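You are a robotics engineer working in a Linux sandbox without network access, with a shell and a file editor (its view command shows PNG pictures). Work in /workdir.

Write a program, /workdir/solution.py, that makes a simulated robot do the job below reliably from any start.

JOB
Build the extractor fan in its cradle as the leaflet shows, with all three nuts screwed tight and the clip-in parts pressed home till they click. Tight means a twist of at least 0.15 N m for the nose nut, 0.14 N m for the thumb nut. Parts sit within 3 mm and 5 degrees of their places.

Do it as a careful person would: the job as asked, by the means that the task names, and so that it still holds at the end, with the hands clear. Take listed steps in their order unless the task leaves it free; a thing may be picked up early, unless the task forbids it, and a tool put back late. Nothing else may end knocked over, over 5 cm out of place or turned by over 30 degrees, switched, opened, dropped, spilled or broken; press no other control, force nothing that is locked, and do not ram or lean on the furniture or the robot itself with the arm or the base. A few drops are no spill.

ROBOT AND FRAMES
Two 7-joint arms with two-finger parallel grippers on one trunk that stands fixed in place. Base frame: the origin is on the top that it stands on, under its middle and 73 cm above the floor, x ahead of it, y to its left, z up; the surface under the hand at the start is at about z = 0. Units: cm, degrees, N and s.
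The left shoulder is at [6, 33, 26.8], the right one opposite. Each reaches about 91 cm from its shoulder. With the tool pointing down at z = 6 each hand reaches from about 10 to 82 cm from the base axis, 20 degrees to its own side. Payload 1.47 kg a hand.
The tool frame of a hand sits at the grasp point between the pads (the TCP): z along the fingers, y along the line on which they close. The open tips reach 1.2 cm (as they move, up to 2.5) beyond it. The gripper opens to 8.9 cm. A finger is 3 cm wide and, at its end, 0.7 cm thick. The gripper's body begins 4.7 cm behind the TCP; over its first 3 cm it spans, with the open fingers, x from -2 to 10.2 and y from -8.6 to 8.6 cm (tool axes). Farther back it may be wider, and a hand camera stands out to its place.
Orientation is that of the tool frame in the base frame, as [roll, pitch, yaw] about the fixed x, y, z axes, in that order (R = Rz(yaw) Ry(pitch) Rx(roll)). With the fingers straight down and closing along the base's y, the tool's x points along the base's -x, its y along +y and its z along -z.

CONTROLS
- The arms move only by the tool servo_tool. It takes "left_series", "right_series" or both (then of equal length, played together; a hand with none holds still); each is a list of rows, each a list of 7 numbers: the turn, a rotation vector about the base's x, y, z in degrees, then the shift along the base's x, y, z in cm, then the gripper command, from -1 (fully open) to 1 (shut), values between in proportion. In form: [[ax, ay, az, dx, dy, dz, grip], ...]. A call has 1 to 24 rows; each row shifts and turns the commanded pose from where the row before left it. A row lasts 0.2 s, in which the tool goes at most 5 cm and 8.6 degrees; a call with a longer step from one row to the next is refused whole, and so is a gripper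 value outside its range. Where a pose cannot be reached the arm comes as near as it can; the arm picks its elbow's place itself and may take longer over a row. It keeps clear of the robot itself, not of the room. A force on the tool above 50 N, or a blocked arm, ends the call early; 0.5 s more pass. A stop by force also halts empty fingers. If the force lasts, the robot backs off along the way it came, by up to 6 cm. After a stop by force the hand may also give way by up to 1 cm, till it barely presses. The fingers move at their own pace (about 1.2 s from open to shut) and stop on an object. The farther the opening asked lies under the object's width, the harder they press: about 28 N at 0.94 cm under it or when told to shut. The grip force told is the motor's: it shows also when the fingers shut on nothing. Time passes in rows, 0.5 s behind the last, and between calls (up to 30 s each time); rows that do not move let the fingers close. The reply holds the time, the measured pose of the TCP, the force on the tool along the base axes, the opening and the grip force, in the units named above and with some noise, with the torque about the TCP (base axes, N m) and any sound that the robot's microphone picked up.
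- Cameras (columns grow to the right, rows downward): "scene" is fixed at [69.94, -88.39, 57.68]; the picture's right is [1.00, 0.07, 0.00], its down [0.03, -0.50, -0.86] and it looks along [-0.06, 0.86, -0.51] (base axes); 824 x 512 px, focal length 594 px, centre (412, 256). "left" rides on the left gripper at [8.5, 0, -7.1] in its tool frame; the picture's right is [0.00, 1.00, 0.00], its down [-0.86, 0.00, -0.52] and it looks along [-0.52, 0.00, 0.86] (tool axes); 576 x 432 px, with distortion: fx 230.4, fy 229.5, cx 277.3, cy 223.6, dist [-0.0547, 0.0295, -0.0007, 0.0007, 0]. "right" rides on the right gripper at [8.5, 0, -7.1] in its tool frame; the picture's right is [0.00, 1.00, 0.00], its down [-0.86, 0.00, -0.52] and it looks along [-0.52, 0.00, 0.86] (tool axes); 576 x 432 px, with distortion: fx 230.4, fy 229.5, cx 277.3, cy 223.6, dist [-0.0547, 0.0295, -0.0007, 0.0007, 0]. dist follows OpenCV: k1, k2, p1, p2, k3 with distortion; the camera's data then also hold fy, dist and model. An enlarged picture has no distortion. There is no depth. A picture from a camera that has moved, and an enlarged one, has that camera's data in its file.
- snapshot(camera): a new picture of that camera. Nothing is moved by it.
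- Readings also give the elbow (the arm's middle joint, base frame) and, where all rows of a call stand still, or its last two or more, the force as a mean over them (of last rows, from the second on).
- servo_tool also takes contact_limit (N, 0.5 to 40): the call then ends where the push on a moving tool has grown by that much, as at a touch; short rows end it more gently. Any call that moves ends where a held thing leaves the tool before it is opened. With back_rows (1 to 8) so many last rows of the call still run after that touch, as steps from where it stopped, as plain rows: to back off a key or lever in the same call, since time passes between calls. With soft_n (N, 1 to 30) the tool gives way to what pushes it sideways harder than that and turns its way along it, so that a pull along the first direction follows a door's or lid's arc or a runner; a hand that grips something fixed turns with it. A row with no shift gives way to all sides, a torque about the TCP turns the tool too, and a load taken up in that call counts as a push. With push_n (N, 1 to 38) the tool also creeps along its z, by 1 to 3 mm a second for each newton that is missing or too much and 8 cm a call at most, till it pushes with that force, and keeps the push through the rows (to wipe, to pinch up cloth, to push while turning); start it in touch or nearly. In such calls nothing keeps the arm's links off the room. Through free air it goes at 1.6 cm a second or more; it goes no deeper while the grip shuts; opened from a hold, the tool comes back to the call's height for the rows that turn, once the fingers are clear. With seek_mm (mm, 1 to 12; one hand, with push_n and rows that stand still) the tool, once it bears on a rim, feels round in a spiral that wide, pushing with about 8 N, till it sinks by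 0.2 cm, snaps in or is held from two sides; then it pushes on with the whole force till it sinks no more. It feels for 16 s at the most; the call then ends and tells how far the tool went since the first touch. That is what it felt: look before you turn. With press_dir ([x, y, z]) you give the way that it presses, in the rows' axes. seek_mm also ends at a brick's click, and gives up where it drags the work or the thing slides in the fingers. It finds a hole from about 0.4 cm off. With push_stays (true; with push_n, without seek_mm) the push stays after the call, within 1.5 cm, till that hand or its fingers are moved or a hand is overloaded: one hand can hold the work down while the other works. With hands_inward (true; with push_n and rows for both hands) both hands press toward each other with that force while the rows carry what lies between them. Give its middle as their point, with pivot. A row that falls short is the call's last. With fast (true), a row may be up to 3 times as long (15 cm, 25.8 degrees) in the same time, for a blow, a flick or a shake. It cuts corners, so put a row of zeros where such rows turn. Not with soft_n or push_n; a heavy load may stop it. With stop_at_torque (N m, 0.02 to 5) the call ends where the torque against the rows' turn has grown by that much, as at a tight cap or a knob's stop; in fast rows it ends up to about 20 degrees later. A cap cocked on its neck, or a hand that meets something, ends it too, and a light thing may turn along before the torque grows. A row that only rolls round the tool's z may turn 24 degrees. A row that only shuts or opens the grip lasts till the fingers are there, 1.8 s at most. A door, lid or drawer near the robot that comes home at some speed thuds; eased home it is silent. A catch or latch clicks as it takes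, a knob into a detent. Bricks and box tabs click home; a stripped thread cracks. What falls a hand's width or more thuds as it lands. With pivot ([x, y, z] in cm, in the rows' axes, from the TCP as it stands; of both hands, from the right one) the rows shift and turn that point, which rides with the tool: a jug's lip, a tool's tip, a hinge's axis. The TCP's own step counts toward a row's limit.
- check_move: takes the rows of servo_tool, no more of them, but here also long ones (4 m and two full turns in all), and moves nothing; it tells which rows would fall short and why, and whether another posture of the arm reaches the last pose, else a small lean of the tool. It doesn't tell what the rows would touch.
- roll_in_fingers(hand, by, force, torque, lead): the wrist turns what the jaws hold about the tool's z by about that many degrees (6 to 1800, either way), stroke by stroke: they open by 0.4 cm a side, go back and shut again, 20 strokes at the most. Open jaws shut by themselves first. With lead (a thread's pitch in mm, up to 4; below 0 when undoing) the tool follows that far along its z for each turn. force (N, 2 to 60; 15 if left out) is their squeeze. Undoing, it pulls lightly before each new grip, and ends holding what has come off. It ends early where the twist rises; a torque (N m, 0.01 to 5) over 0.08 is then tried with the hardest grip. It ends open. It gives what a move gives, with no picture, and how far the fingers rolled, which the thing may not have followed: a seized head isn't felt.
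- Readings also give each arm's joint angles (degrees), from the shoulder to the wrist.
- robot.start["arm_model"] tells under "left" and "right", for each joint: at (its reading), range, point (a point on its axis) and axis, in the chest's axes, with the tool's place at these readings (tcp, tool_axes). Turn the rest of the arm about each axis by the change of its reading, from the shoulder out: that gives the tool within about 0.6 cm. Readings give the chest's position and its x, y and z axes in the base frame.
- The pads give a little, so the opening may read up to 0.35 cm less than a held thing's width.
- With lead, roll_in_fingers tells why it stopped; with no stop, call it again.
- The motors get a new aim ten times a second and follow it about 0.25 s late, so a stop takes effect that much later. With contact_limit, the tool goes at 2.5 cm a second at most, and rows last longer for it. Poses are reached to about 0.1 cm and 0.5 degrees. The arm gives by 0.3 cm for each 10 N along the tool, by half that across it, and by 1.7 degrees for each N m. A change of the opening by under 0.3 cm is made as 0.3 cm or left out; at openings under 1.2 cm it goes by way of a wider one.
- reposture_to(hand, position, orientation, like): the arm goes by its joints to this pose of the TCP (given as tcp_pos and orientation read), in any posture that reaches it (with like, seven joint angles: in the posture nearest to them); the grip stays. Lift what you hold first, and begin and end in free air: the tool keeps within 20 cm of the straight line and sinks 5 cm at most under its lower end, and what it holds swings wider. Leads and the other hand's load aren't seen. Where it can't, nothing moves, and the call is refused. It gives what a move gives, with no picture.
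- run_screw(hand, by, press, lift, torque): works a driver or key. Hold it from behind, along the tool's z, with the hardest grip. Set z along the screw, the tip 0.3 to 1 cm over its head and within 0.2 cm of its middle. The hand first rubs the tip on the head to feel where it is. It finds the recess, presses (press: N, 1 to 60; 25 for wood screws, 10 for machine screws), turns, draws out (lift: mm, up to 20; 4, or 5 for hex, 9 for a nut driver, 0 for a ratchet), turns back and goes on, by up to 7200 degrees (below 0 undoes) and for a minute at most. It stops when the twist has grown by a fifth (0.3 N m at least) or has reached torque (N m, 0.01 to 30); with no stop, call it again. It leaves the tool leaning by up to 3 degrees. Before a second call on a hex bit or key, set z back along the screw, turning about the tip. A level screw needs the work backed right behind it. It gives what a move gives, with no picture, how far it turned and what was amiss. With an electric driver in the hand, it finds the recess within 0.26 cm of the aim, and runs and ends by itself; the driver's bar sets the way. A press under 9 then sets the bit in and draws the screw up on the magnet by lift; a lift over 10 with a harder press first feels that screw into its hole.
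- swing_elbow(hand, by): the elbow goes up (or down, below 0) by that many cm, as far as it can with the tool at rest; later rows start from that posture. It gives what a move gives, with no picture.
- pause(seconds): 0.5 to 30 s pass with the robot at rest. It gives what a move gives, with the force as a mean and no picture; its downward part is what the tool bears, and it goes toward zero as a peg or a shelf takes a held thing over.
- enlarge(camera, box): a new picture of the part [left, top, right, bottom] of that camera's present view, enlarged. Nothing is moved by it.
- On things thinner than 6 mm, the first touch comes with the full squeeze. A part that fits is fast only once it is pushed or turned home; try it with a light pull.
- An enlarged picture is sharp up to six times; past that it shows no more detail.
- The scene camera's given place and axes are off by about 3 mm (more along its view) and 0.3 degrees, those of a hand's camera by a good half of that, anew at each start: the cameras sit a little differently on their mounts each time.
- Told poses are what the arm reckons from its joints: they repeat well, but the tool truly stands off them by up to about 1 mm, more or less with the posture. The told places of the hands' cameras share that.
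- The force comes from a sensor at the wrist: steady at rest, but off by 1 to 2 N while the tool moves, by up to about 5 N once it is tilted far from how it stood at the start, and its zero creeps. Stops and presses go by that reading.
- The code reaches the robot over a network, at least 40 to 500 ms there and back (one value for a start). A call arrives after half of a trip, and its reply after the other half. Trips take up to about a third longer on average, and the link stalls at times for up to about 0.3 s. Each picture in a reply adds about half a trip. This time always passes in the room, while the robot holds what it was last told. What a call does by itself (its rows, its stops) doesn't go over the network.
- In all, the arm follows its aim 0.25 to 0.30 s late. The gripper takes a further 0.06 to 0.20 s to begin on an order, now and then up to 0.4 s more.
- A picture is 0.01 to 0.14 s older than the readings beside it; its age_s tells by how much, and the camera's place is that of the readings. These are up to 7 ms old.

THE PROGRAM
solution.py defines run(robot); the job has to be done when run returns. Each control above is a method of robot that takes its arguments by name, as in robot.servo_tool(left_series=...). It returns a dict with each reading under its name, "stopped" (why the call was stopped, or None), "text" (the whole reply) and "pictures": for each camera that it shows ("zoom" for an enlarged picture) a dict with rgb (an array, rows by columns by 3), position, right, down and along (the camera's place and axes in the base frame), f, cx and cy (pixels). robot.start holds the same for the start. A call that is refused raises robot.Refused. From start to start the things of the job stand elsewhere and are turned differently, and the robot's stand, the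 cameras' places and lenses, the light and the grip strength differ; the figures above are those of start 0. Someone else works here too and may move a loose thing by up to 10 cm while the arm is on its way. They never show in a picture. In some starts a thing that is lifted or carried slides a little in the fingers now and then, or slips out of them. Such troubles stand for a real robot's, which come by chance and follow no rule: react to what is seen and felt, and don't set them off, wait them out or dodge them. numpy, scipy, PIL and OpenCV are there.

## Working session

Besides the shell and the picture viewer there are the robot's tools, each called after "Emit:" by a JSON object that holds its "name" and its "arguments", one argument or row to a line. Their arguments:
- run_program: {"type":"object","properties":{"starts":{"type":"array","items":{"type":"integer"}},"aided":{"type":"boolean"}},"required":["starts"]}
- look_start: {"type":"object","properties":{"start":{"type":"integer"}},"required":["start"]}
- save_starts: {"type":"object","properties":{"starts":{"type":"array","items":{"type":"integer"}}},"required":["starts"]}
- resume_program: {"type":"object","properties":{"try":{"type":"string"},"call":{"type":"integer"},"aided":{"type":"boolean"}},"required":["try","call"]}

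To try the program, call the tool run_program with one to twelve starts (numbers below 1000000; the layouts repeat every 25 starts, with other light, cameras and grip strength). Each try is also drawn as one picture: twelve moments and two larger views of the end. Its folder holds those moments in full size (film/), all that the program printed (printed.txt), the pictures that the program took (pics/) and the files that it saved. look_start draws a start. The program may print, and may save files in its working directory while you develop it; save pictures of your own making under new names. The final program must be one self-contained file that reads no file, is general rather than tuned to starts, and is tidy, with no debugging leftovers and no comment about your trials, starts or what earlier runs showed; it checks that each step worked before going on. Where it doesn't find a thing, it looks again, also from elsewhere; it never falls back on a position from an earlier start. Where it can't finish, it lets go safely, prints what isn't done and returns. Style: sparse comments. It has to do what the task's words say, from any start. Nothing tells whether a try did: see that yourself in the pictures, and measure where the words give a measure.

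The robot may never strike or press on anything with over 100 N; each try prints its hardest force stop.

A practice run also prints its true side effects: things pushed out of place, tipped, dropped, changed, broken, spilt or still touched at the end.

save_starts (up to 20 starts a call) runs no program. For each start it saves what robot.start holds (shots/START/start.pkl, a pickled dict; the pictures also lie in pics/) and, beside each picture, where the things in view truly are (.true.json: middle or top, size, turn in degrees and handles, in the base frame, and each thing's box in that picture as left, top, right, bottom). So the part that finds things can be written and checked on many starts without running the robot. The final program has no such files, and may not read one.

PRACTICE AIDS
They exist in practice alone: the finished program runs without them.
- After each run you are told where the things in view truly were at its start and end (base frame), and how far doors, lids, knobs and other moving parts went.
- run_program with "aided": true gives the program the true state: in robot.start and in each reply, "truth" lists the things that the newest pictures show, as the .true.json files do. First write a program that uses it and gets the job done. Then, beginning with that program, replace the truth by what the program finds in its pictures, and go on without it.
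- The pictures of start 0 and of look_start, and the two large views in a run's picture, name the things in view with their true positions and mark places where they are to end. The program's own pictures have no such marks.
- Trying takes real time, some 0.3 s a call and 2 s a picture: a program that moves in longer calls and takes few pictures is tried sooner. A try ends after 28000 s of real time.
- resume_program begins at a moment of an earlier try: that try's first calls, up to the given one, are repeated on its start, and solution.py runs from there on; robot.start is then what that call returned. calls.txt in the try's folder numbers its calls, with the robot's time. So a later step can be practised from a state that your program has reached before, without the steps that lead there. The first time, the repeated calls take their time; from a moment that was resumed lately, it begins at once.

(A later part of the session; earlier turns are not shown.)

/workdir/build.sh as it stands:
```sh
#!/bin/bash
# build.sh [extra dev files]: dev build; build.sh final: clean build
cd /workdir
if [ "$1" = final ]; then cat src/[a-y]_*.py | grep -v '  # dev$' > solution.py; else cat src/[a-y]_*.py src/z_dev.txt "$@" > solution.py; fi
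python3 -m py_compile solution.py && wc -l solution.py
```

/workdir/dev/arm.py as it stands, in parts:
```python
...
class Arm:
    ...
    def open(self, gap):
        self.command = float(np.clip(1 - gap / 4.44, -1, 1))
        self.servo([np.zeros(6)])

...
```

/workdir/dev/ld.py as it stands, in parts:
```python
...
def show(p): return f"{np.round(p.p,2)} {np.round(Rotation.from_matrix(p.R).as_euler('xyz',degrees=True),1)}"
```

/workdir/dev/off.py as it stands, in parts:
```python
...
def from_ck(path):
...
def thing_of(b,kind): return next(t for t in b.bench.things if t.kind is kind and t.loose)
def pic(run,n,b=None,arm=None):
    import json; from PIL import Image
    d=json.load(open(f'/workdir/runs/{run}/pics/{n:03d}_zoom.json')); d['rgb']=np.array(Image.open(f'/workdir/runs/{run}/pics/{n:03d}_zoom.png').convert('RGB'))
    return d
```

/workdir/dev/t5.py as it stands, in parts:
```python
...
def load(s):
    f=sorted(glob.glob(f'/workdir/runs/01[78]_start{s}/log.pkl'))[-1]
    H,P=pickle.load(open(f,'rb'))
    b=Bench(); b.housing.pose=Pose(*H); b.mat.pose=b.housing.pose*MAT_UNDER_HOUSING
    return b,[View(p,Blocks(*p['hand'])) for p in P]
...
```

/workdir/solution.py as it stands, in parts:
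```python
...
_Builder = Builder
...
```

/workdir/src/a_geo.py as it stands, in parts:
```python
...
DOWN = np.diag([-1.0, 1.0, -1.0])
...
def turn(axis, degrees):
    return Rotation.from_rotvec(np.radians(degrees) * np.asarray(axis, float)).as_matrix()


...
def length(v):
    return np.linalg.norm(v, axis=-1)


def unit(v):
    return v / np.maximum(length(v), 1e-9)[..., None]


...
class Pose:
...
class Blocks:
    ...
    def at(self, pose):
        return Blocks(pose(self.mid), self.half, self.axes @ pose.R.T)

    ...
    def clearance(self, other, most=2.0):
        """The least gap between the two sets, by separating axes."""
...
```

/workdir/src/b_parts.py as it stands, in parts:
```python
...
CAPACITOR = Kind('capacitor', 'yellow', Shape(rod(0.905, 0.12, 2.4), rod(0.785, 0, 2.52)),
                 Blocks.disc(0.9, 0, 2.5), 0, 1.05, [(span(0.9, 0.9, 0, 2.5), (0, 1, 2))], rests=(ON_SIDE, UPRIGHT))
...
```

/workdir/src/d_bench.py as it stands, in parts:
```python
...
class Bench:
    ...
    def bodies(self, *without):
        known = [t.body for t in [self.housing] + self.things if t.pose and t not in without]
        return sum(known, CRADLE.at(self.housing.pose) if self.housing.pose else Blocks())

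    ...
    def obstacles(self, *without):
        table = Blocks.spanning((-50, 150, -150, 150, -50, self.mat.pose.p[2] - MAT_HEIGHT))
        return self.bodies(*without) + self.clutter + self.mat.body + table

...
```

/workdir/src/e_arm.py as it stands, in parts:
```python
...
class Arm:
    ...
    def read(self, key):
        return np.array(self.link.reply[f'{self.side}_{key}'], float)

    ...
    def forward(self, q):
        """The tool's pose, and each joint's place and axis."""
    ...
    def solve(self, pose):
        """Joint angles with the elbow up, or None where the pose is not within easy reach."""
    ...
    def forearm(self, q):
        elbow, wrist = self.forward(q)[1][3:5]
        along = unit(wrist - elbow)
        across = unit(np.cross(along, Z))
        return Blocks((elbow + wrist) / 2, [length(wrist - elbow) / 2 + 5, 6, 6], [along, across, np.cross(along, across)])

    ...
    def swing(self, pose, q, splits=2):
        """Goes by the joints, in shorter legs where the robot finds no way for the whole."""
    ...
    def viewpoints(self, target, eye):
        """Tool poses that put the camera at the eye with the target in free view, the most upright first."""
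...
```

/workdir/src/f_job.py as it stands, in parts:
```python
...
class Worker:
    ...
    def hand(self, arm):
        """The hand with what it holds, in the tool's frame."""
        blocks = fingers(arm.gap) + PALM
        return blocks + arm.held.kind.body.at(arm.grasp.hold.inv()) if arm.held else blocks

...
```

View /workdir/runs/032_start14/film.png

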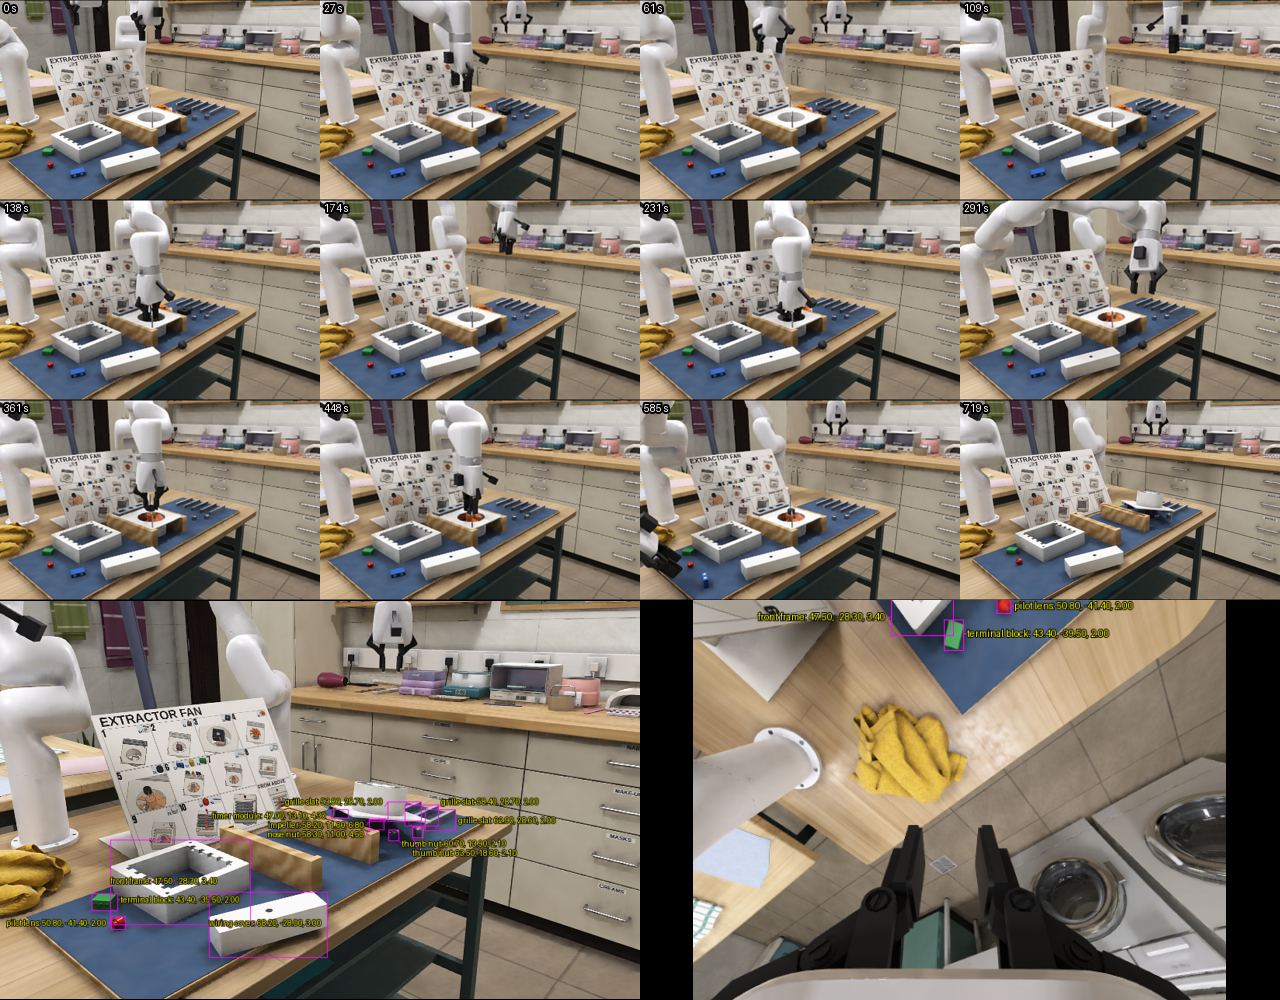

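View /workdir/runs/038_start14/film.png

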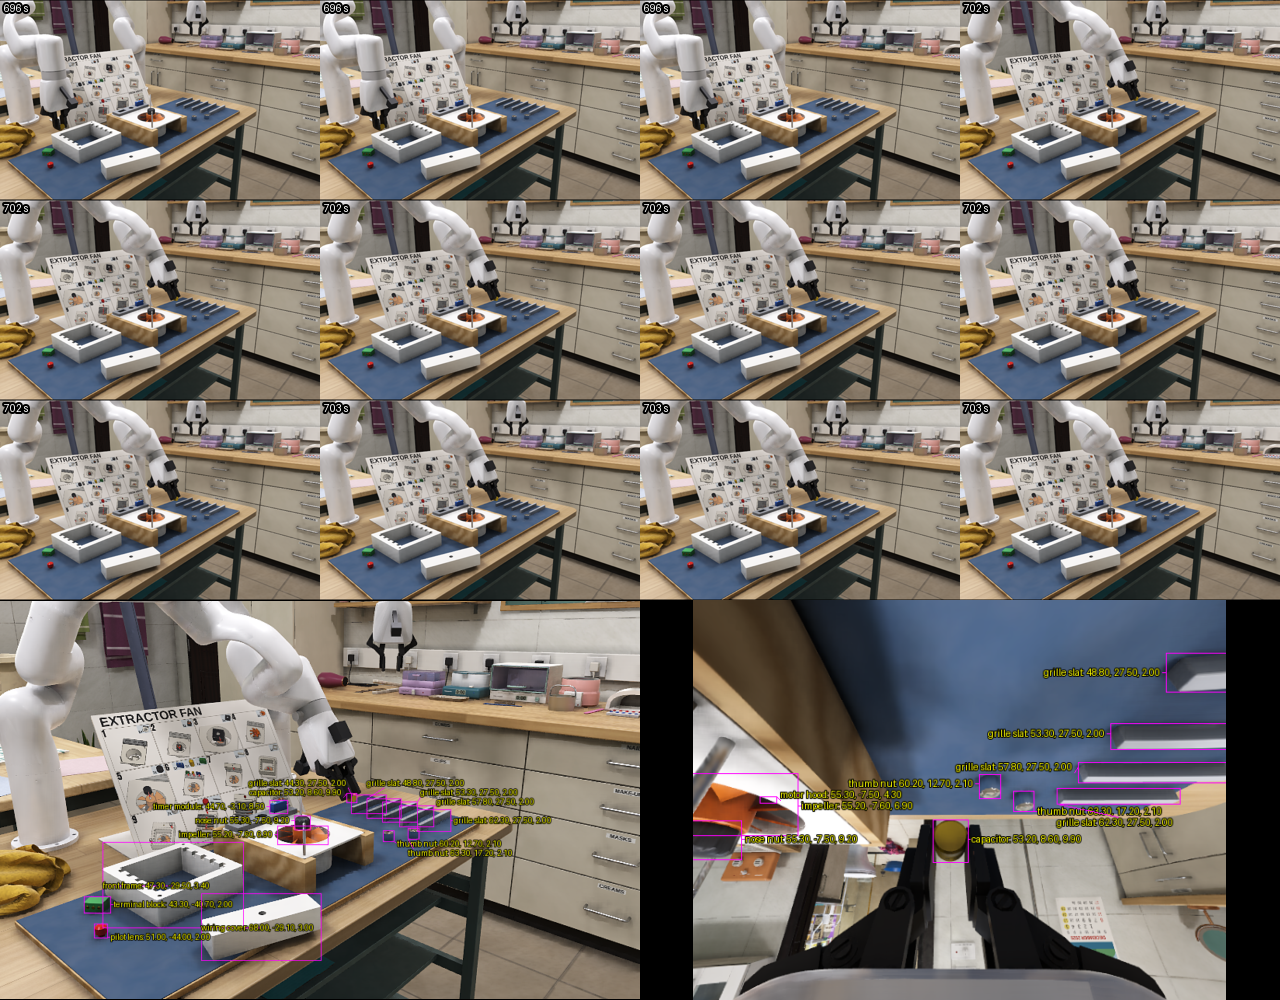

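```bash
cd /workdir && cat runs/033_start14/printed.txt runs/034_start14/printed.txt | cut -c1-200; cat runs/038_start14/calls.txt | tail -8; ./build.sh; cat > /tmp/a.py <<'EOF'
exec(open('/workdir/dev/off.py').read())
b = from_ck('032_start14/ck05.pkl')
arm = b.arms[1]
import re
EOF
cat src/a_geo.py | sed -n 1,140p
```

```text
[  0.8 -30.5   1.  157.    0.6  53.    0.7] [ 35.5  -32.09  15.95] [180.   -0.5   0.6] [  1.81 -30.76   0.   157.21  -0.01  53.05   1.22] [ -4.4  -33.1   54.68]
[ 46.68  20.88   0.   109.76 -46.92  33.4  -97.62]
[[36.0, -32.0, 16.0], [40.0, -30.0, 17.0], [44.0, -26.0, 18.0], [48.0, -21.0, 18.0], [51.0, -15.0, 19.0], [53.0, -8.0, 18.0], [54.0, 0.0, 17.0], [52.0, 8.0, 16.0]]
time_s: 701.5
left_tcp_pos: [33.95, 49.94, 34.04]
left_orientation: [179.8, 0.1, -50.0]
left_ft_force: [0.0, 0.1, -0.3]
left_wrist_torque: [-0.02, 0.02, -0.01]
left_finger_gap: 3.25
left_grasp_force: 0.1
left_joint angles: [-31.0, -29.2, -0.1, 125.7, -0.1, 83.7, -81.1]
left_elbow: [-2.32, 28.0, 54.89]
right_tcp_pos: [52.43, 8.53, 16.06]
right_orientation: [180.0, 33.9, -179.1]
right_ft_force: [-0.7, -0.5, 0.7]
right_wrist_torque: [0.05, 0.0, 0.04]
right_finger_gap: 1.77
right_grasp_force: 27.8
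right_joint angles: [45.1, 21.0, 1.8, 109.5, -47.5, 33.8, -97.6]
right_elbow: [16.82, -22.0, 52.3]
chest position: [-0.0, -0.01, 26.81]
chest axes: [[1.0, 0.0001, 0.0], [-0.0001, 1.0, 0.0], [0.0, 0.0, 1.0]]
[ 45.1  21.    1.8 109.5 -47.5  33.8 -97.6] [52.34  8.48 16.05] [-180.    33.9 -179.1]
[ 44.7  21.3   2.1 108.7 -45.8  34.5 -98.9] [52.49  8.49 16.06] [ 180.    33.1 -179.6] [ 46.62  21.15   0.   109.04 -44.87  33.97 -99.31] [ 16.9  -21.9   52.18] [-0.7 -0.6  0.8]
408 692.1 s servo_tool
409 694.5 s servo_tool
410 697.1 s servo_tool
411 700.1 s reposture_to
412 701.3 s servo_tool
413 702.2 s servo_tool
414 702.4 s snapshot
415 702.8 s snapshot
1864 solution.py
"""Builds the extractor fan with two arms, from pictures of the hand cameras and by touch. Units: cm, degrees, N."""
from functools import lru_cache
from itertools import chain, islice, product

import cv2
import numpy as np
from scipy.linalg import block_diag
from scipy.spatial.transform import Rotation

X, Y, Z = EYE = np.eye(3)
DOWN = np.diag([-1.0, 1.0, -1.0])
CORNERS = np.array(list(product((-1, 1), repeat=3)), float)


# ---------------------------------------------------------------- geometry

def turn(axis, degrees):
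    return Rotation.from_rotvec(np.radians(degrees) * np.asarray(axis, float)).as_matrix()


def turn_between(a, b):
    """Rotation vector, in radians, that takes orientation a to b."""
    return Rotation.from_matrix(b @ a.T).as_rotvec()


def length(v):
    return np.linalg.norm(v, axis=-1)


def unit(v):
    return v / np.maximum(length(v), 1e-9)[..., None]


def angle(a, b):
    return float(np.degrees(np.arccos(np.clip(unit(a) @ unit(b), -1, 1))))


def wrap(a, period=360.0):
    return (a + period / 2) % period - period / 2


class Pose:
    def __init__(self, p=(0, 0, 0), R=EYE):
        self.p, self.R = np.array(p, float), np.array(R, float)

    def __call__(self, points):
        return np.asarray(points, float) @ self.R.T + self.p

    def __mul__(self, other):
        return Pose(self(other.p), self.R @ other.R)

    def local(self, points):
        return (np.asarray(points, float) - self.p) @ self.R

    def inv(self):
        return Pose(-self.p @ self.R, self.R.T)

    def shifted(self, by):
        return Pose(self.p + by, self.R)

    def nudged(self, step):
        return Pose(self.p + step[:3], Rotation.from_rotvec(step[3:]).as_matrix() @ self.R)

    def step_to(self, other):
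        return np.r_[other.p - self.p, turn_between(self.R, other.R)]

    @property
    def yaw(self):
        return float(np.degrees(np.arctan2(self.R[1, 0] - self.R[0, 1], self.R[0, 0] + self.R[1, 1])))

    @property
    def tilt(self):
        return angle(self.R[:, 2], Z)


class Blocks:
    """Oriented boxes that stand in for a body when clearance or line of sight is checked."""

    def __init__(self, mid=(), half=(), axes=None):
        self.mid, self.half = np.reshape(mid, (-1, 3)), np.reshape(half, (-1, 3))
        self.axes = np.tile(EYE, (len(self.mid), 1, 1)) if axes is None else np.reshape(axes, (-1, 3, 3))

    @staticmethod
    def spanning(*spans):
        """Each span is (x0, x1, y0, y1, z0, z1)."""
        ends = np.reshape(spans, (-1, 3, 2)).astype(float)
        return Blocks(ends.mean(2), np.ptp(ends, axis=2) / 2)

    @staticmethod
    def disc(r, z0, z1):
        return Blocks.spanning((-r, r, -0.41 * r, 0.41 * r, z0, z1)).around(0, 45, 90, 135)

    def around(self, *yaws):
        return sum((self.at(Pose(R=turn(Z, yaw))) for yaw in yaws), Blocks())

    def __add__(self, other):
        return Blocks(np.r_[self.mid, other.mid], np.r_[self.half, other.half], np.r_[self.axes, other.axes])

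    def __getitem__(self, index):
        return Blocks(self.mid[index], self.half[index], self.axes[index])

    def at(self, pose):
        return Blocks(pose(self.mid), self.half, self.axes @ pose.R.T)

    def grown(self, by):
        return Blocks(self.mid, self.half + by, self.axes)

    @property
    def corners(self):
        return (self.mid[:, None] + (CORNERS * self.half[:, None]) @ self.axes).reshape(-1, 3)

    def distance(self, points):
        """From each point to each box."""
        local = np.einsum('bij,...bj->...bi', self.axes, points[..., None, :] - self.mid)
        return length(np.maximum(np.abs(local) - self.half, 0))

    def clearance(self, other, most=2.0):
        """The least gap between the two sets, by separating axes."""
        i, j = np.nonzero(other.distance(self.mid) - length(self.half)[:, None] < most)
        if not len(i):
            return most
        a, b = self[i], other[j]
        crossed = np.cross(a.axes[:, :, None], b.axes[:, None]).reshape(-1, 9, 3) + 1e-7
        ways = unit(np.concatenate([a.axes, b.axes, crossed], 1))
        spread = sum(np.abs(ways @ s.axes.transpose(0, 2, 1)) @ s.half[..., None] for s in (a, b))
        return min(most, (np.abs(ways @ (a.mid - b.mid)[..., None]) - spread).max(1).min())

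    def hide(self, eye, points):
        hidden = np.zeros(points.shape[:-1], bool)
        for mid, half, axes in zip(self.mid, self.half, self.axes):
            start, way = axes @ (eye - mid), (points - eye) @ axes.T + 1e-9
            a, b = (-half - start) / way, (half - start) / way
            hidden |= np.maximum(np.minimum(a, b).max(-1), 0) < np.minimum(np.maximum(a, b).min(-1), 1)
        return hidden


def box(hx, hy, z0, z1, x=0.0, y=0.0, cut=False, bevel=0.0, corner=0.0, edges=True):
    return dict(round=False, half=np.array([hx, hy, (z1 - z0) / 2]), mid=np.array([x, y, (z0 + z1) / 2]),
                cut=cut, bevel=bevel, corner=max(corner, bevel), edges=edges)
```

```bash
cd /workdir && ls runs/032_start14/pics | tail -24 | tr '\n' ' '; python3 - <<'EOF'
import json,glob,numpy as np
for f in sorted(glob.glob('/workdir/runs/032_start14/pics/*_zoom.json'))[-12:]:
    d=json.load(open(f)); print(f[-14:], np.round(d['position'],1), np.round(d['along'],2), np.round(d['down'],2), {k:v for k,v in d.items() if k not in('position','along','down','right','f','cx','cy')})
EOF
paste <(sed -n '378,412p' runs/032_start14/calls.txt) <(sed -n '378,412p' runs/038_start14/calls.txt)
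```

```text
395_zoom.json 395_zoom.png 396_zoom.json 396_zoom.png 418_zoom.json 418_zoom.png 428_zoom.json 428_zoom.png 431_zoom.json 431_zoom.png 434_zoom.json 434_zoom.png 438_zoom.json 438_zoom.png 440_zoom.json 440_zoom.png 442_zoom.json 442_zoom.png 444_zoom.json 444_zoom.png 447_zoom.json 447_zoom.png 452_zoom.json 452_zoom.png /395_zoom.json [44.8  5.4 20.2] [-0.   -0.52 -0.86] [ 0.   -0.86  0.52] {'age_s': 0.031}
/396_zoom.json [44.8  5.4 20.3] [-0.   -0.52 -0.86] [ 0.   -0.86  0.52] {'age_s': 0.043}
/418_zoom.json [44.8  5.4 25.4] [-0.01 -0.51 -0.86] [-0.01 -0.86  0.51] {'age_s': 0.046}
/428_zoom.json [44.9  5.5 25.3] [-0.01 -0.51 -0.86] [-0.01 -0.86  0.51] {'age_s': 0.022}
/431_zoom.json [ 49.9 -30.1  20. ] [-0.82 -0.07 -0.56] [-0.57  0.11  0.82] {'age_s': 0.037}
/434_zoom.json [ 22.2 -34.9  20.1] [ 0.8   0.21 -0.57] [0.5  0.29 0.81] {'age_s': 0.015}
/438_zoom.json [ 44.  -33.9  17.9] [-0.51  0.1  -0.86] [-0.84  0.15  0.52] {'age_s': 0.02}
/440_zoom.json [ 37.7 -21.7  36.2] [-0.37 -0.27 -0.89] [-0.93  0.11  0.35] {'age_s': 0.034}
/442_zoom.json [ 34.6 -43.   36.2] [-0.29  0.29 -0.91] [-0.96 -0.08  0.27] {'age_s': 0.048}
/444_zoom.json [ 49.3 -27.1  20. ] [-0.8  -0.15 -0.58] [-0.6   0.21  0.78] {'age_s': 0.027}
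/447_zoom.json [ 22.9 -37.1  19.9] [ 0.71  0.41 -0.57] [0.33 0.52 0.78] {'age_s': 0.035}
/452_zoom.json [ 44.1 -31.9  17.8] [-0.52 -0.01 -0.86] [-0.86 -0.01  0.52] {'age_s': 0.017}
378 640.0 s servo_tool	378 640.0 s servo_tool
379 641.6 s servo_tool	379 641.6 s servo_tool
380 643.5 s servo_tool	380 643.5 s servo_tool
381 644.4 s servo_tool	381 644.4 s servo_tool
382 646.0 s servo_tool	382 646.0 s servo_tool
383 646.2 s enlarge	383 646.2 s enlarge
384 648.5 s reposture_to	384 648.5 s reposture_to
385 648.7 s enlarge	385 648.7 s enlarge
386 651.5 s reposture_to	386 651.5 s reposture_to
387 654.7 s reposture_to	387 654.7 s reposture_to
388 654.9 s enlarge	388 654.9 s enlarge
389 657.1 s servo_tool	389 657.1 s servo_tool
390 660.5 s reposture_to	390 660.5 s reposture_to
391 663.1 s reposture_to	391 663.1 s reposture_to
392 663.3 s enlarge	392 663.3 s enlarge
393 665.2 s reposture_to	393 665.2 s reposture_to
394 665.4 s enlarge	394 665.4 s enlarge
395 667.4 s reposture_to	395 667.4 s reposture_to
396 667.6 s enlarge	396 667.6 s enlarge
397 670.9 s reposture_to	397 670.9 s reposture_to
398 671.1 s enlarge	398 671.1 s enlarge
399 674.1 s reposture_to	399 674.1 s reposture_to
400 678.2 s reposture_to	400 678.2 s reposture_to
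401 678.5 s enlarge	401 678.5 s enlarge
402 680.2 s servo_tool	402 680.2 s servo_tool
403 683.2 s reposture_to	403 683.2 s reposture_to
404 685.6 s reposture_to	404 685.6 s reposture_to
405 685.9 s enlarge	405 685.9 s enlarge
406 688.6 s servo_tool	406 688.6 s servo_tool
407 690.6 s servo_tool	407 690.6 s servo_tool
408 692.1 s servo_tool	408 692.1 s servo_tool
409 694.5 s servo_tool	409 694.5 s servo_tool
410 695.9 s servo_tool	410 697.1 s servo_tool
411 698.9 s reposture_to	411 700.1 s reposture_to
412 700.2 s servo_tool	412 701.3 s servo_tool
```

```bash
cd /workdir && cat > /tmp/a.py <<'EOF'
exec(open('/workdir/dev/off.py').read())
b = from_ck('032_start14/ck05.pkl')
d=pic('032_start14',434)
arm=b.arms[0]
target=thing_of(b,CAPACITOR).middle
eye=np.array(d['position'])
obst=b.bench.obstacles()
for a in b.arms:
  for pose in a.viewpoints(target,eye):
    q=a.solve(pose)
    if q is not None and (b.hand(a).at(pose)+a.forearm(q)).clearance(obst,3)>2.5:
        print(a.side,show(pose),q); break
  else: continue
  arm=a; break
rest = Pose([34, 50 * arm.sign, 34], turn(Z, 130 * arm.sign) @ DOWN)
qr=arm.solve(rest); print(qr)
for k in np.linspace(0,1,21):
    qq=q+(qr-q)*k; p,piv,_=arm.forward(qq)
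    print(round(k,2),show(p),'hand',round(b.hand(arm).at(p).clearance(obst,20),1),'bodies',round(b.hand(arm).at(p).clearance(b.bench.bodies(),20),1),'forearm',round(arm.forearm(qq).clearance(obst,20),1), piv[3].round(),piv[4].round(), piv[5].round())
EOF
python3 /tmp/a.py; python3 dev/mont.py 2>&1 | head -3; cat dev/mont.py
```

```text
left [ 32.36 -31.53  17.25] [-171.8   24.1 -156.6] [ 75.29  46.04   0.    63.09 -27.01  68.18 -73.47]
[-31.3  -29.26   0.   125.91   0.    83.36 -81.29]
0.0 [ 32.36 -31.53  17.25] [-171.8   24.1 -156.6] hand 4.0 bodies 12.1 forearm 6.8 [12.  9. 43.] [ 21. -25.  39.] [ 21. -25.  39.]
0.05 [ 37.5  -27.75  19.03] [-172.2   23.  -151.1] hand 5.4 bodies 11.9 forearm 9.5 [14. 11. 45.] [ 26. -22.  41.] [ 26. -22.  41.]
0.1 [ 42.12 -23.5   20.73] [-172.6   21.9 -145.5] hand 9.0 bodies 11.5 forearm 12.0 [16. 13. 46.] [ 31. -19.  43.] [ 31. -19.  43.]
0.15 [ 46.16 -18.85  22.35] [-173.1   20.8 -140. ] hand 12.0 bodies 12.0 forearm 14.1 [17. 15. 48.] [ 35. -15.  45.] [ 35. -15.  45.]
0.2 [ 49.6  -13.88  23.89] [-173.5   19.7 -134.5] hand 12.8 bodies 12.8 forearm 15.8 [18. 17. 49.] [ 38. -11.  47.] [ 38. -11.  47.]
0.25 [52.41 -8.68 25.34] [-173.9   18.5 -129.1] hand 12.0 bodies 12.0 forearm 17.3 [18. 19. 50.] [41. -7. 48.] [41. -7. 48.]
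0.3 [54.57 -3.33 26.69] [-174.4   17.4 -123.6] hand 12.1 bodies 12.1 forearm 18.6 [18. 22. 52.] [44. -2. 50.] [44. -2. 50.]
0.35 [56.1   2.09 27.94] [-174.8   16.2 -118.2] hand 13.9 bodies 13.9 forearm 19.7 [18. 24. 53.] [45.  2. 51.] [45.  2. 51.]
0.4 [56.99  7.49 29.09] [-175.3   15.  -112.8] hand 16.0 bodies 16.0 forearm 20 [17. 26. 54.] [47.  7. 53.] [47.  7. 53.]
0.45 [57.26 12.8  30.12] [-175.7   13.8 -107.5] hand 19.7 bodies 19.7 forearm 20 [16. 28. 54.] [47. 12. 54.] [47. 12. 54.]
0.5 [56.96 17.95 31.05] [-176.1   12.6 -102.1] hand 20 bodies 20 forearm 20 [15. 29. 55.] [47. 16. 55.] [47. 16. 55.]
0.55 [56.13 22.86 31.87] [-176.5   11.4  -96.8] hand 20 bodies 20 forearm 20 [13. 31. 56.] [47. 21. 56.] [47. 21. 56.]
0.6 [54.8  27.48 32.57] [-177.    10.2  -91.5] hand 20 bodies 20 forearm 20 [12. 32. 56.] [46. 25. 57.] [46. 25. 57.]
0.65 [53.04 31.76 33.16] [-177.4    8.9  -86.3] hand 20 bodies 20 forearm 20 [10. 33. 56.] [45. 29. 57.] [45. 29. 57.]
0.7 [50.91 35.65 33.63] [-177.8    7.7  -81. ] hand 20 bodies 20 forearm 20 [ 8. 33. 57.] [43. 33. 58.] [43. 33. 58.]
0.75 [48.47 39.13 33.98] [-178.2    6.4  -75.8] hand 20 bodies 20 forearm 20 [ 6. 33. 57.] [41. 36. 58.] [41. 36. 58.]
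0.8 [45.79 42.18 34.21] [-178.6    5.2  -70.6] hand 20 bodies 20 forearm 20 [ 4. 33. 57.] [38. 39. 59.] [38. 39. 59.]
0.85 [42.94 44.79 34.33] [-178.9    3.9  -65.4] hand 20 bodies 20 forearm 20 [ 2. 32. 56.] [36. 41. 59.] [36. 41. 59.]
0.9 [39.98 46.95 34.33] [-179.3    2.6  -60.2] hand 20 bodies 20 forearm 20 [ 0. 31. 56.] [33. 43. 59.] [33. 43. 59.]
0.95 [36.98 48.68 34.22] [-179.7    1.3  -55.1] hand 20 bodies 20 forearm 20 [-1. 30. 56.] [30. 45. 59.] [30. 45. 59.]
1.0 [34. 50. 34.] [-180.   -0.  -50.] hand 20 bodies 20 forearm 20 [-2. 28. 55.] [28. 46. 59.] [28. 46. 59.]
Traceback (most recent call last):
  File "/workdir/dev/mont.py", line 2, in <module>
    out=sys.argv[1]; ncol=int(sys.argv[2]); sc=float(sys.argv[3]); fs=sys.argv[4:]
import sys, cv2, numpy as np
out=sys.argv[1]; ncol=int(sys.argv[2]); sc=float(sys.argv[3]); fs=sys.argv[4:]
ims=[cv2.imread(f) for f in fs]
ims=[cv2.resize(i,None,fx=sc,fy=sc,interpolation=cv2.INTER_AREA if sc<1 else cv2.INTER_CUBIC) for i in ims]
H=max(i.shape[0] for i in ims); W=max(i.shape[1] for i in ims)
nr=-(-len(ims)//ncol)
M=np.zeros((nr*H,ncol*W,3),np.uint8)
for k,i in enumerate(ims):
    r,c=divmod(k,ncol); M[r*H:r*H+i.shape[0],c*W:c*W+i.shape[1]]=i
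    lab='/'.join(fs[k].split('/')[-3:]).replace('/pics','').replace('.png','')
    cv2.putText(M,lab[-28:],(c*W+3,r*H+13),0,0.42,(0,0,0),3);cv2.putText(M,lab[-28:],(c*W+3,r*H+13),0,0.42,(0,255,255),1)
cv2.imwrite(out,M)
```

```bash
cd /workdir/runs/032_start14/pics && python3 /workdir/dev/mont.py /tmp/m.jpg 3 0.75 418_zoom.png 428_zoom.png 431_zoom.png 434_zoom.png 438_zoom.png 440_zoom.png 442_zoom.png 444_zoom.png 447_zoom.png; sed -n '120,150p' ../log.txt | cut -c1-200
```

```text
  confirm timer module 0.93 1 [ 61.36 -45.35   1.2 ] [ -0.   -0.  156.6] [0.09 0.17 0.  ]
  top 0
t=585 timer module right slack 0.6 lean 0 -> None
  confirm timer module 0.92 1 [ 61.31 -45.42   1.2 ] [ -0.   -0.  157.2] [-0.05 -0.07 -0.  ]
  top 1
  took timer module right 1.2 1.2
  hold 0.78 [ 0.02 -0.04  0.  ] [-0.1  0.  -0.2] | slid 0.81 [-0.   -0.06  0.03] [-0.2  0.1  0.2]
  base 0.89 [-0.03  0.01 -0.06] [-0.13 -0.15 -0.18]
  lowered 0.7 of 0.8 [-0.05  0.03] [0.5 0.1 0.1] [-0.04 -0.13 -0.01]
   pushed 5 [44.62 -3.05 11.44] [-1.7 -1.7  5.6] [-0.09 -0.03 -0.01]
   pushed 11 [44.63 -3.06 11.4 ] [-1.9 -1.6  8.6] [-0.09 -0.04 -0.02]
   pushed 11 [44.62 -3.06 11.36] [-1.9 -1.4 11.5] [-0.09 -0.06  0.  ]
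  firmer 0.6 [-0.03  0.03] [0.4 0.2 0.6]
   pushed 12 [44.64 -3.05 11.37] [-3.1 -2.5  8.6] [-0.1  -0.04 -0.02]
   pushed 12 [44.62 -3.06 11.36] [-2.1 -1.5 12. ] [-0.09 -0.06 -0.01]
   pushed 26 [44.62 -3.07 11.3 ] [-2.4 -1.5 17. ] [-0.08 -0.06 -0.01]
   pushed 26 [44.6 -3.1 11.2] [-1.5 -0.5 21.2] [-0.04 -0.12 -0.02]
   pushed 26 [44.56 -3.09 11.15] [-0.6 -1.7 25.3] [-0.03 -0.11  0.  ]
  relaxed [44.58 -3.1  11.16] [ 0.5 -0.2 -0.9]
  verify 0.9 [ 0.01 -0.04  0.14] [-0.2  2.1 -0. ] TRUE [44.7, -3.1, 8.9] yaw -90.0 tilt 0
  pressing [0.03 0.04 0.46]
   pushed 46 [44.67 -3.06 12.58] [-1.6 -1.4  8.9] [-0.15 -0.04 -0.02]
   pushed 46 [44.66 -3.07 12.58] [-0.6 -0.2 15.6] [-0.17 -0.04 -0.02]
   pushed 46 [44.67 -3.09 12.56] [-2.1 -1.4 22. ] [-0.15  0.01  0.  ]
    stopped: servo_tool stopped in row 4 (right hand): the force on the tool passed its limit at 50 N (the readings are from after the stop); the commande
    ['heard: snap']
   pushed 46 [44.53 -3.14 12.25] [ 0.4 -0.5  0. ] [ 0.02 -0.09 -0.01]
  relaxed [44.56 -3.11 12.26] [ 0.1 -0.4  0.1]
  verify 0.93 [ 0.02  0.   -0.01] [-0.1  1.9  0.6] TRUE [44.7, -3.1, 8.5] yaw -91.0 tilt 1
== step 5 capacitor call 383 t=646
  confirm capacitor 0.85 1 [ 34.96 -32.27   0.66] [53.6 -0.7 79.9] [-0.09  0.03 -0.06]
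```

View /tmp/m.jpg

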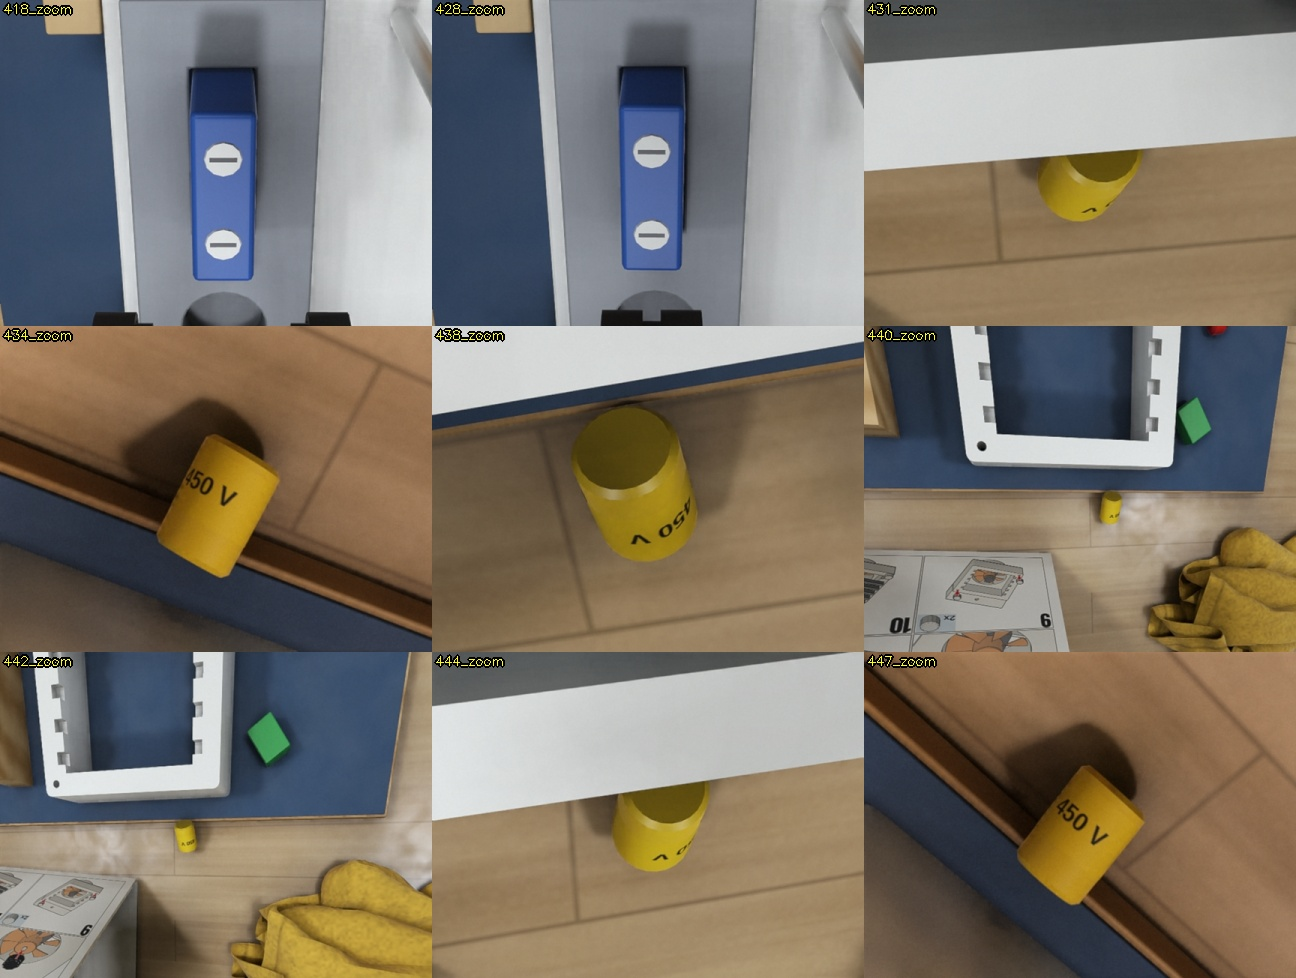

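```bash
cd /workdir && cat > dev/x2.txt <<'EOF'
def run(robot):
    b = _Builder(robot); arm, right = b.arms
    rest = lambda a: Pose([34, 50 * a.sign, 40], turn(Z, 130 * a.sign) @ DOWN)
    right.swing(rest(right), right.solve(rest(right)))
    arm.swing(rest(arm), arm.solve(rest(arm)))
    R = Rotation.from_euler('xyz', [-171.8, 24.1, -156.6], degrees=True).as_matrix()
    def sw(pose):
        q0, q, t = arm.read('joint angles'), arm.solve(pose), b.link.reply['time_s']
        P = np.array([arm.forward(k)[0].p for k in np.linspace(q0, q, 21)])
        u = unit(P[-1] - P[0]); off = length(np.cross(P - P[0], u)).max()
        try: ok = arm.swing(pose, q, 0)
        except Trouble as e: ok = str(e)[:150]
        print('bulge', round(off, 1), 'sink', round(min(P[0, 2], P[-1, 2]) - P[:, 2].min(), 1), 'dq', np.abs(q - q0).max().round(), 'time', round(b.link.reply['time_s'] - t, 2), ok, (arm.read('joint angles') - q).round(), b.link.reply['text'].splitlines()[0][:150])
    for y in (-31.5, -31.5, -31.5, -25, -25, -15, -15, -5):
        sw(Pose([34, y, 34], R)); sw(rest(arm))
EOF
./build.sh dev/x2.txt
```

```text
1879 solution.py
```

Emit:
{"name": "run_program", "arguments": {
  "starts": [14],
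  "aided": true
}}

```text
start 14: the program crashed; ended at 5 s after 2 calls; force stops 0; side effects: none; picture: runs/039_start14/film.png
truly, at the start (base frame, cm): fan motor middle [54.8, 8.0, 4.9], turned 90.0 degrees; impeller middle [43.8, 11.5, 2.6], turned 90.0 degrees; front frame middle [47.3, -29.5, 3.4], turned 90.0 degrees; motor hood middle [52.9, 15.8, 2.2], turned -179.0 degrees; nose nut middle [70.5, -8.7, 1.5], turned 18.0 degrees; terminal block middle [43.2, -40.7, 2.0], turned 35.0 degrees; capacitor middle [36.1, -32.5, 1.4], turned -176.0 degrees; timer module middle [59.7, -40.9, 1.8], turned 66.0 degrees; wiring cover middle [68.0, -29.1, 3.0], turned -109.0 degrees; pilot lens middle [51.0, -44.0, 2.0], turned -123.0 degrees; thumb nut middle [60.2, 12.7, 2.1], turned -43.0 degrees; thumb nut middle [63.3, 17.2, 2.1], turned 90.0 degrees; grille slat middle [62.3, 27.5, 2.0], turned 90.0 degrees; grille slat middle [57.8, 27.5, 2.0], turned 90.0 degrees; grille slat middle [53.3, 27.5, 2.0], turned 90.0 degrees; grille slat middle [48.8, 27.5, 2.0], turned 90.0 degrees
truly, at the end (base frame, cm): fan motor middle [54.8, 8.0, 4.9], turned 90.0 degrees; impeller middle [43.8, 11.5, 2.6], turned 90.0 degrees; front frame middle [47.3, -29.5, 3.4], turned 90.0 degrees; motor hood middle [52.9, 15.8, 2.2], turned -179.0 degrees; nose nut middle [70.5, -8.7, 1.5], turned 18.0 degrees; terminal block middle [43.2, -40.7, 2.0], turned 35.0 degrees; capacitor middle [36.1, -32.5, 1.4], turned -176.0 degrees; timer module middle [59.7, -40.9, 1.8], turned 66.0 degrees; wiring cover middle [68.0, -29.1, 3.0], turned -109.0 degrees; pilot lens middle [51.0, -44.0, 2.0], turned -123.0 degrees; thumb nut middle [60.2, 12.7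, 2.1], turned -43.0 degrees; thumb nut middle [63.3, 17.2, 2.1], turned 90.0 degrees; grille slat middle [62.3, 27.5, 2.0], turned 90.0 degrees; grille slat middle [57.8, 27.5, 2.0], turned 90.0 degrees; grille slat middle [53.3, 27.5, 2.0], turned 90.0 degrees; grille slat middle [48.8, 27.5, 2.0], turned 90.0 degrees
Traceback (most recent call last):
  File "solution.py", line 1879, in run
    sw(Pose([34, y, 34], R)); sw(rest(arm))
    ~~^^^^^^^^^^^^^^^^^^^^^^
  File "solution.py", line 1873, in sw
    P = np.array([arm.forward(k)[0].p for k in np.linspace(q0, q, 21)])
                                               ~~~~~~~~~~~^^^^^^^^^^^
TypeError: unsupported operand type(s) for -: 'NoneType' and 'float'
```

```bash
cd /workdir && python3 - <<'EOF'
s=open('dev/x2.txt').read()
s=s.replace("""    for y in (-31.5, -31.5, -31.5, -25, -25, -15, -15, -5):
        sw(Pose([34, y, 34], R)); sw(rest(arm))""","""    for p in [(42, -5, 28)] * 2 + [(42, -15, 26)] * 2 + [(40, -22, 24)] * 2 + [(32.4, -31.5, 17.25)] * 4:
        sw(Pose(p, R)); sw(rest(arm))""").replace("50 * a.sign, 40","50 * a.sign, 34")
open('dev/x2.txt','w').write(s)
EOF
./build.sh dev/x2.txt
```

```text
1879 solution.py
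```

Emit:
{"name": "run_program", "arguments": {
  "starts": [14],
  "aided": true
}}

```text
start 14: the program ran to its end; ended at 71 s after 22 calls; force stops 0; side effects: none; picture: runs/040_start14/film.png
truly, at the start (base frame, cm): fan motor middle [54.8, 8.0, 4.9], turned 90.0 degrees; impeller middle [43.8, 11.5, 2.6], turned 90.0 degrees; front frame middle [47.3, -29.5, 3.4], turned 90.0 degrees; motor hood middle [52.9, 15.8, 2.2], turned -179.0 degrees; nose nut middle [70.5, -8.7, 1.5], turned 18.0 degrees; terminal block middle [43.2, -40.7, 2.0], turned 35.0 degrees; capacitor middle [36.1, -32.5, 1.4], turned -176.0 degrees; timer module middle [59.7, -40.9, 1.8], turned 66.0 degrees; wiring cover middle [68.0, -29.1, 3.0], turned -109.0 degrees; pilot lens middle [51.0, -44.0, 2.0], turned -123.0 degrees; thumb nut middle [60.2, 12.7, 2.1], turned -43.0 degrees; thumb nut middle [63.3, 17.2, 2.1], turned 90.0 degrees; grille slat middle [62.3, 27.5, 2.0], turned 90.0 degrees; grille slat middle [57.8, 27.5, 2.0], turned 90.0 degrees; grille slat middle [53.3, 27.5, 2.0], turned 90.0 degrees; grille slat middle [48.8, 27.5, 2.0], turned 90.0 degrees
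truly, at the end (base frame, cm): fan motor middle [54.8, 8.0, 4.9], turned 90.0 degrees; impeller middle [43.8, 11.5, 2.6], turned 90.0 degrees; front frame middle [47.3, -29.5, 3.4], turned 90.0 degrees; motor hood middle [52.9, 15.8, 2.2], turned -179.0 degrees; nose nut middle [70.5, -8.7, 1.5], turned 18.0 degrees; terminal block middle [43.2, -40.7, 2.0], turned 35.0 degrees; capacitor middle [36.1, -32.5, 1.4], turned -176.0 degrees; timer module middle [59.7, -40.9, 1.8], turned 66.0 degrees; wiring cover middle [68.0, -29.1, 3.0], turned -109.0 degrees; pilot lens middle [51.0, -44.0, 2.0], turned -123.0 degrees; thumb nut middle [60.2, 12.7, 2.1], turned -43.0 degrees; thumb nut middle [63.3, 17.2, 2.1], turned 90.0 degrees; grille slat middle [62.3, 27.5, 2.0], turned 90.0 degrees; grille slat middle [57.8, 27.5, 2.0], turned 90.0 degrees; grille slat middle [53.3, 27.5, 2.0], turned 90.0 degrees; grille slat middle [48.8, 27.5, 2.0], turned 90.0 degrees
bulge 11.6 sink 0.0 dq 85.0 time 2.5 True [-5.  0.  5. -0. -0.  0.  0.] time_s: 7.8
bulge 11.6 sink 0.0 dq 81.0 time 2.7 True [ 0. -0. -0.  0.  0.  0. -0.] time_s: 10.5
bulge 11.6 sink 0.0 dq 85.0 time 2.7 True [-5. -0.  5.  0.  0. -0.  0.] time_s: 13.2
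bulge 11.6 sink 0.0 dq 80.0 time 2.6 True [ 0. -0. -0. -0. -0.  0. -0.] time_s: 15.8
bulge 15.4 sink 0.0 dq 91.0 time 3.5 True [-2. -0.  3.  0. -1.  0.  0.] time_s: 19.3
bulge 15.3 sink 0.0 dq 89.0 time 2.9 True [ 0.  0. -0. -0. -0.  0. -0.] time_s: 22.2
bulge 15.4 sink 0.0 dq 91.0 time 2.7 True [-2. -0.  2.  0. -1. -0.  0.] time_s: 24.9
bulge 15.3 sink 0.0 dq 90.0 time 2.7 True [ 0. -0. -0. -0. -0. -0.  0.] time_s: 27.6
bulge 18.5 sink 0.0 dq 96.0 time 2.8 True [-1.  0.  2. -1. -1.  1.  0.] time_s: 30.4
bulge 18.5 sink 0.0 dq 96.0 time 3.7 True [ 0.  0. -0. -0. -0.  0. -0.] time_s: 34.1
bulge 18.4 sink 0.0 dq 96.0 time 3.6 True [-2.  0.  2. -0. -1.  0.  1.] time_s: 37.7
bulge 18.5 sink 0.0 dq 95.0 time 2.8 True [ 0.  0. -1. -0. -0. -0. -0.] time_s: 40.5
bulge 24.3 sink 0.0 dq 106.0 time 3.1 True [-1.  0.  1. -0. -1.  0.  0.] time_s: 43.6
bulge 24.2 sink 0.0 dq 106.0 time 3.9 True [ 0.  0. -0. -0. -0. -0.  0.] time_s: 47.5
bulge 24.2 sink 0.0 dq 106.0 time 3.8 True [-1.  0.  2. -1. -1.  1.  0.] time_s: 51.3
bulge 24.3 sink 0.0 dq 105.0 time 3.8 True [ 1.  0. -0. -0. -0.  0.  0.] time_s: 55.1
bulge 24.2 sink 0.0 dq 106.0 time 4.0 True [-1. -0.  2.  0. -2.  0.  1.] time_s: 59.1
bulge 24.2 sink 0.0 dq 105.0 time 3.8 True [ 1.  0. -0. -0. -0.  0.  0.] time_s: 62.9
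bulge 24.2 sink 0.0 dq 106.0 time 3.8 True [-1. -0.  2.  0. -1.  0.  0.] time_s: 66.7
bulge 24.2 sink 0.0 dq 105.0 time 3.9 True [ 0.  0. -0. -0. -0.  0.  0.] time_s: 70.6
```

```bash
cd /workdir && grep -h refused runs/0[23]*/log.txt | cut -c1-330 | sort | uniq -c | sort -rn | head -30; grep -c reposture runs/032*/calls.txt
```

```text
      2 refused [ 25.19 -34.11  17.44] [-177.5   24.8 -178.9]
      1 refused [51.15 10.5  12.  ] [180.  -55.1 -25.3]
      1 refused [48.51 33.03 20.  ] [180.  -54.9 -95.5] reposture_to was refused: it found no way there; nothing moved
      1 refused [46.52 29.62  7.06] [-180.   -54.9   24.7] reposture_to was refused: it found no way there; nothing moved
      1 refused [46.43 29.61  6.98] [180.  -55.2  25.3] reposture_to was refused: it found no way there; nothing moved
      1 refused [ 62.51 -48.04  12.  ] [180.  -54.9  39.7] reposture_to was refused: it found no way there; nothing moved
      1 refused [ 60.29 -47.95   7.27] [-180.    34.8  -93.5] reposture_to was refused: it found no way there; nothing moved
      1 refused [ 60.23 -47.91   7.29] [ 180.    35.1 -113.3] reposture_to was refused: it found no way there; nothing moved
      1 refused [ 60.22 -46.78  12.  ] [180.  -54.8  31.1] reposture_to was refused: it found no way there; nothing moved
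      1 refused [ 59.41 -30.32  12.  ] [-180.    35.2  -79.3] reposture_to was refused: it found no way there; nothing moved
      1 refused [ 59.18 -48.05   7.28] [180.   35.  -88.9] reposture_to was refused: it found no way there; nothing moved
      1 refused [ 58.95 -46.68  12.  ] [ 180.    34.7 -154.9] reposture_to was refused: it found no way there; nothing moved
      1 refused [ 58.91 -52.6    7.21] [-180.    35.1 -123.5] reposture_to was refused: it found no way there; nothing moved
      1 refused [ 58.09 -46.53  12.  ] [-180.    34.8 -156.1] reposture_to was refused: it found no way there; nothing moved
      1 refused [ 57.42 -46.9   12.  ] [180.  -55.1  35.3] reposture_to was refused: it found no way there; nothing moved
      1 refused [ 57.32 -46.89  12.  ] [180.  -55.1  34.9] reposture_to was refused: it found no way there; nothing moved
      1 refused [ 56.63 -48.33   7.45] [ 180.    35.  -111.2] reposture_to was refused: it found no way there; nothing moved
      1 refused [ 53.58 -47.96  28.  ] [180.  -55.   96.3]
      1 refused [ 50.14 -29.85   7.05] [-180.   -55.3  -19.6] reposture_to was refused: it found no way there; nothing moved
      1 refused [ 49.81 -47.92  12.  ] [180.  -55.   78.3]
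      1 refused [ 25.1  -34.15  17.39] [-177.4   24.8 -178.9]
runs/032_start13/calls.txt:109
runs/032_start14/calls.txt:69
runs/032_start15/calls.txt:96
runs/032_start16/calls.txt:81
runs/032_start17/calls.txt:78
runs/032_start18/calls.txt:105
runs/032_start19/calls.txt:102
runs/032_start20/calls.txt:94
runs/032_start21/calls.txt:103
runs/032_start22/calls.txt:144
runs/032_start23/calls.txt:102
runs/032_start24/calls.txt:93
```

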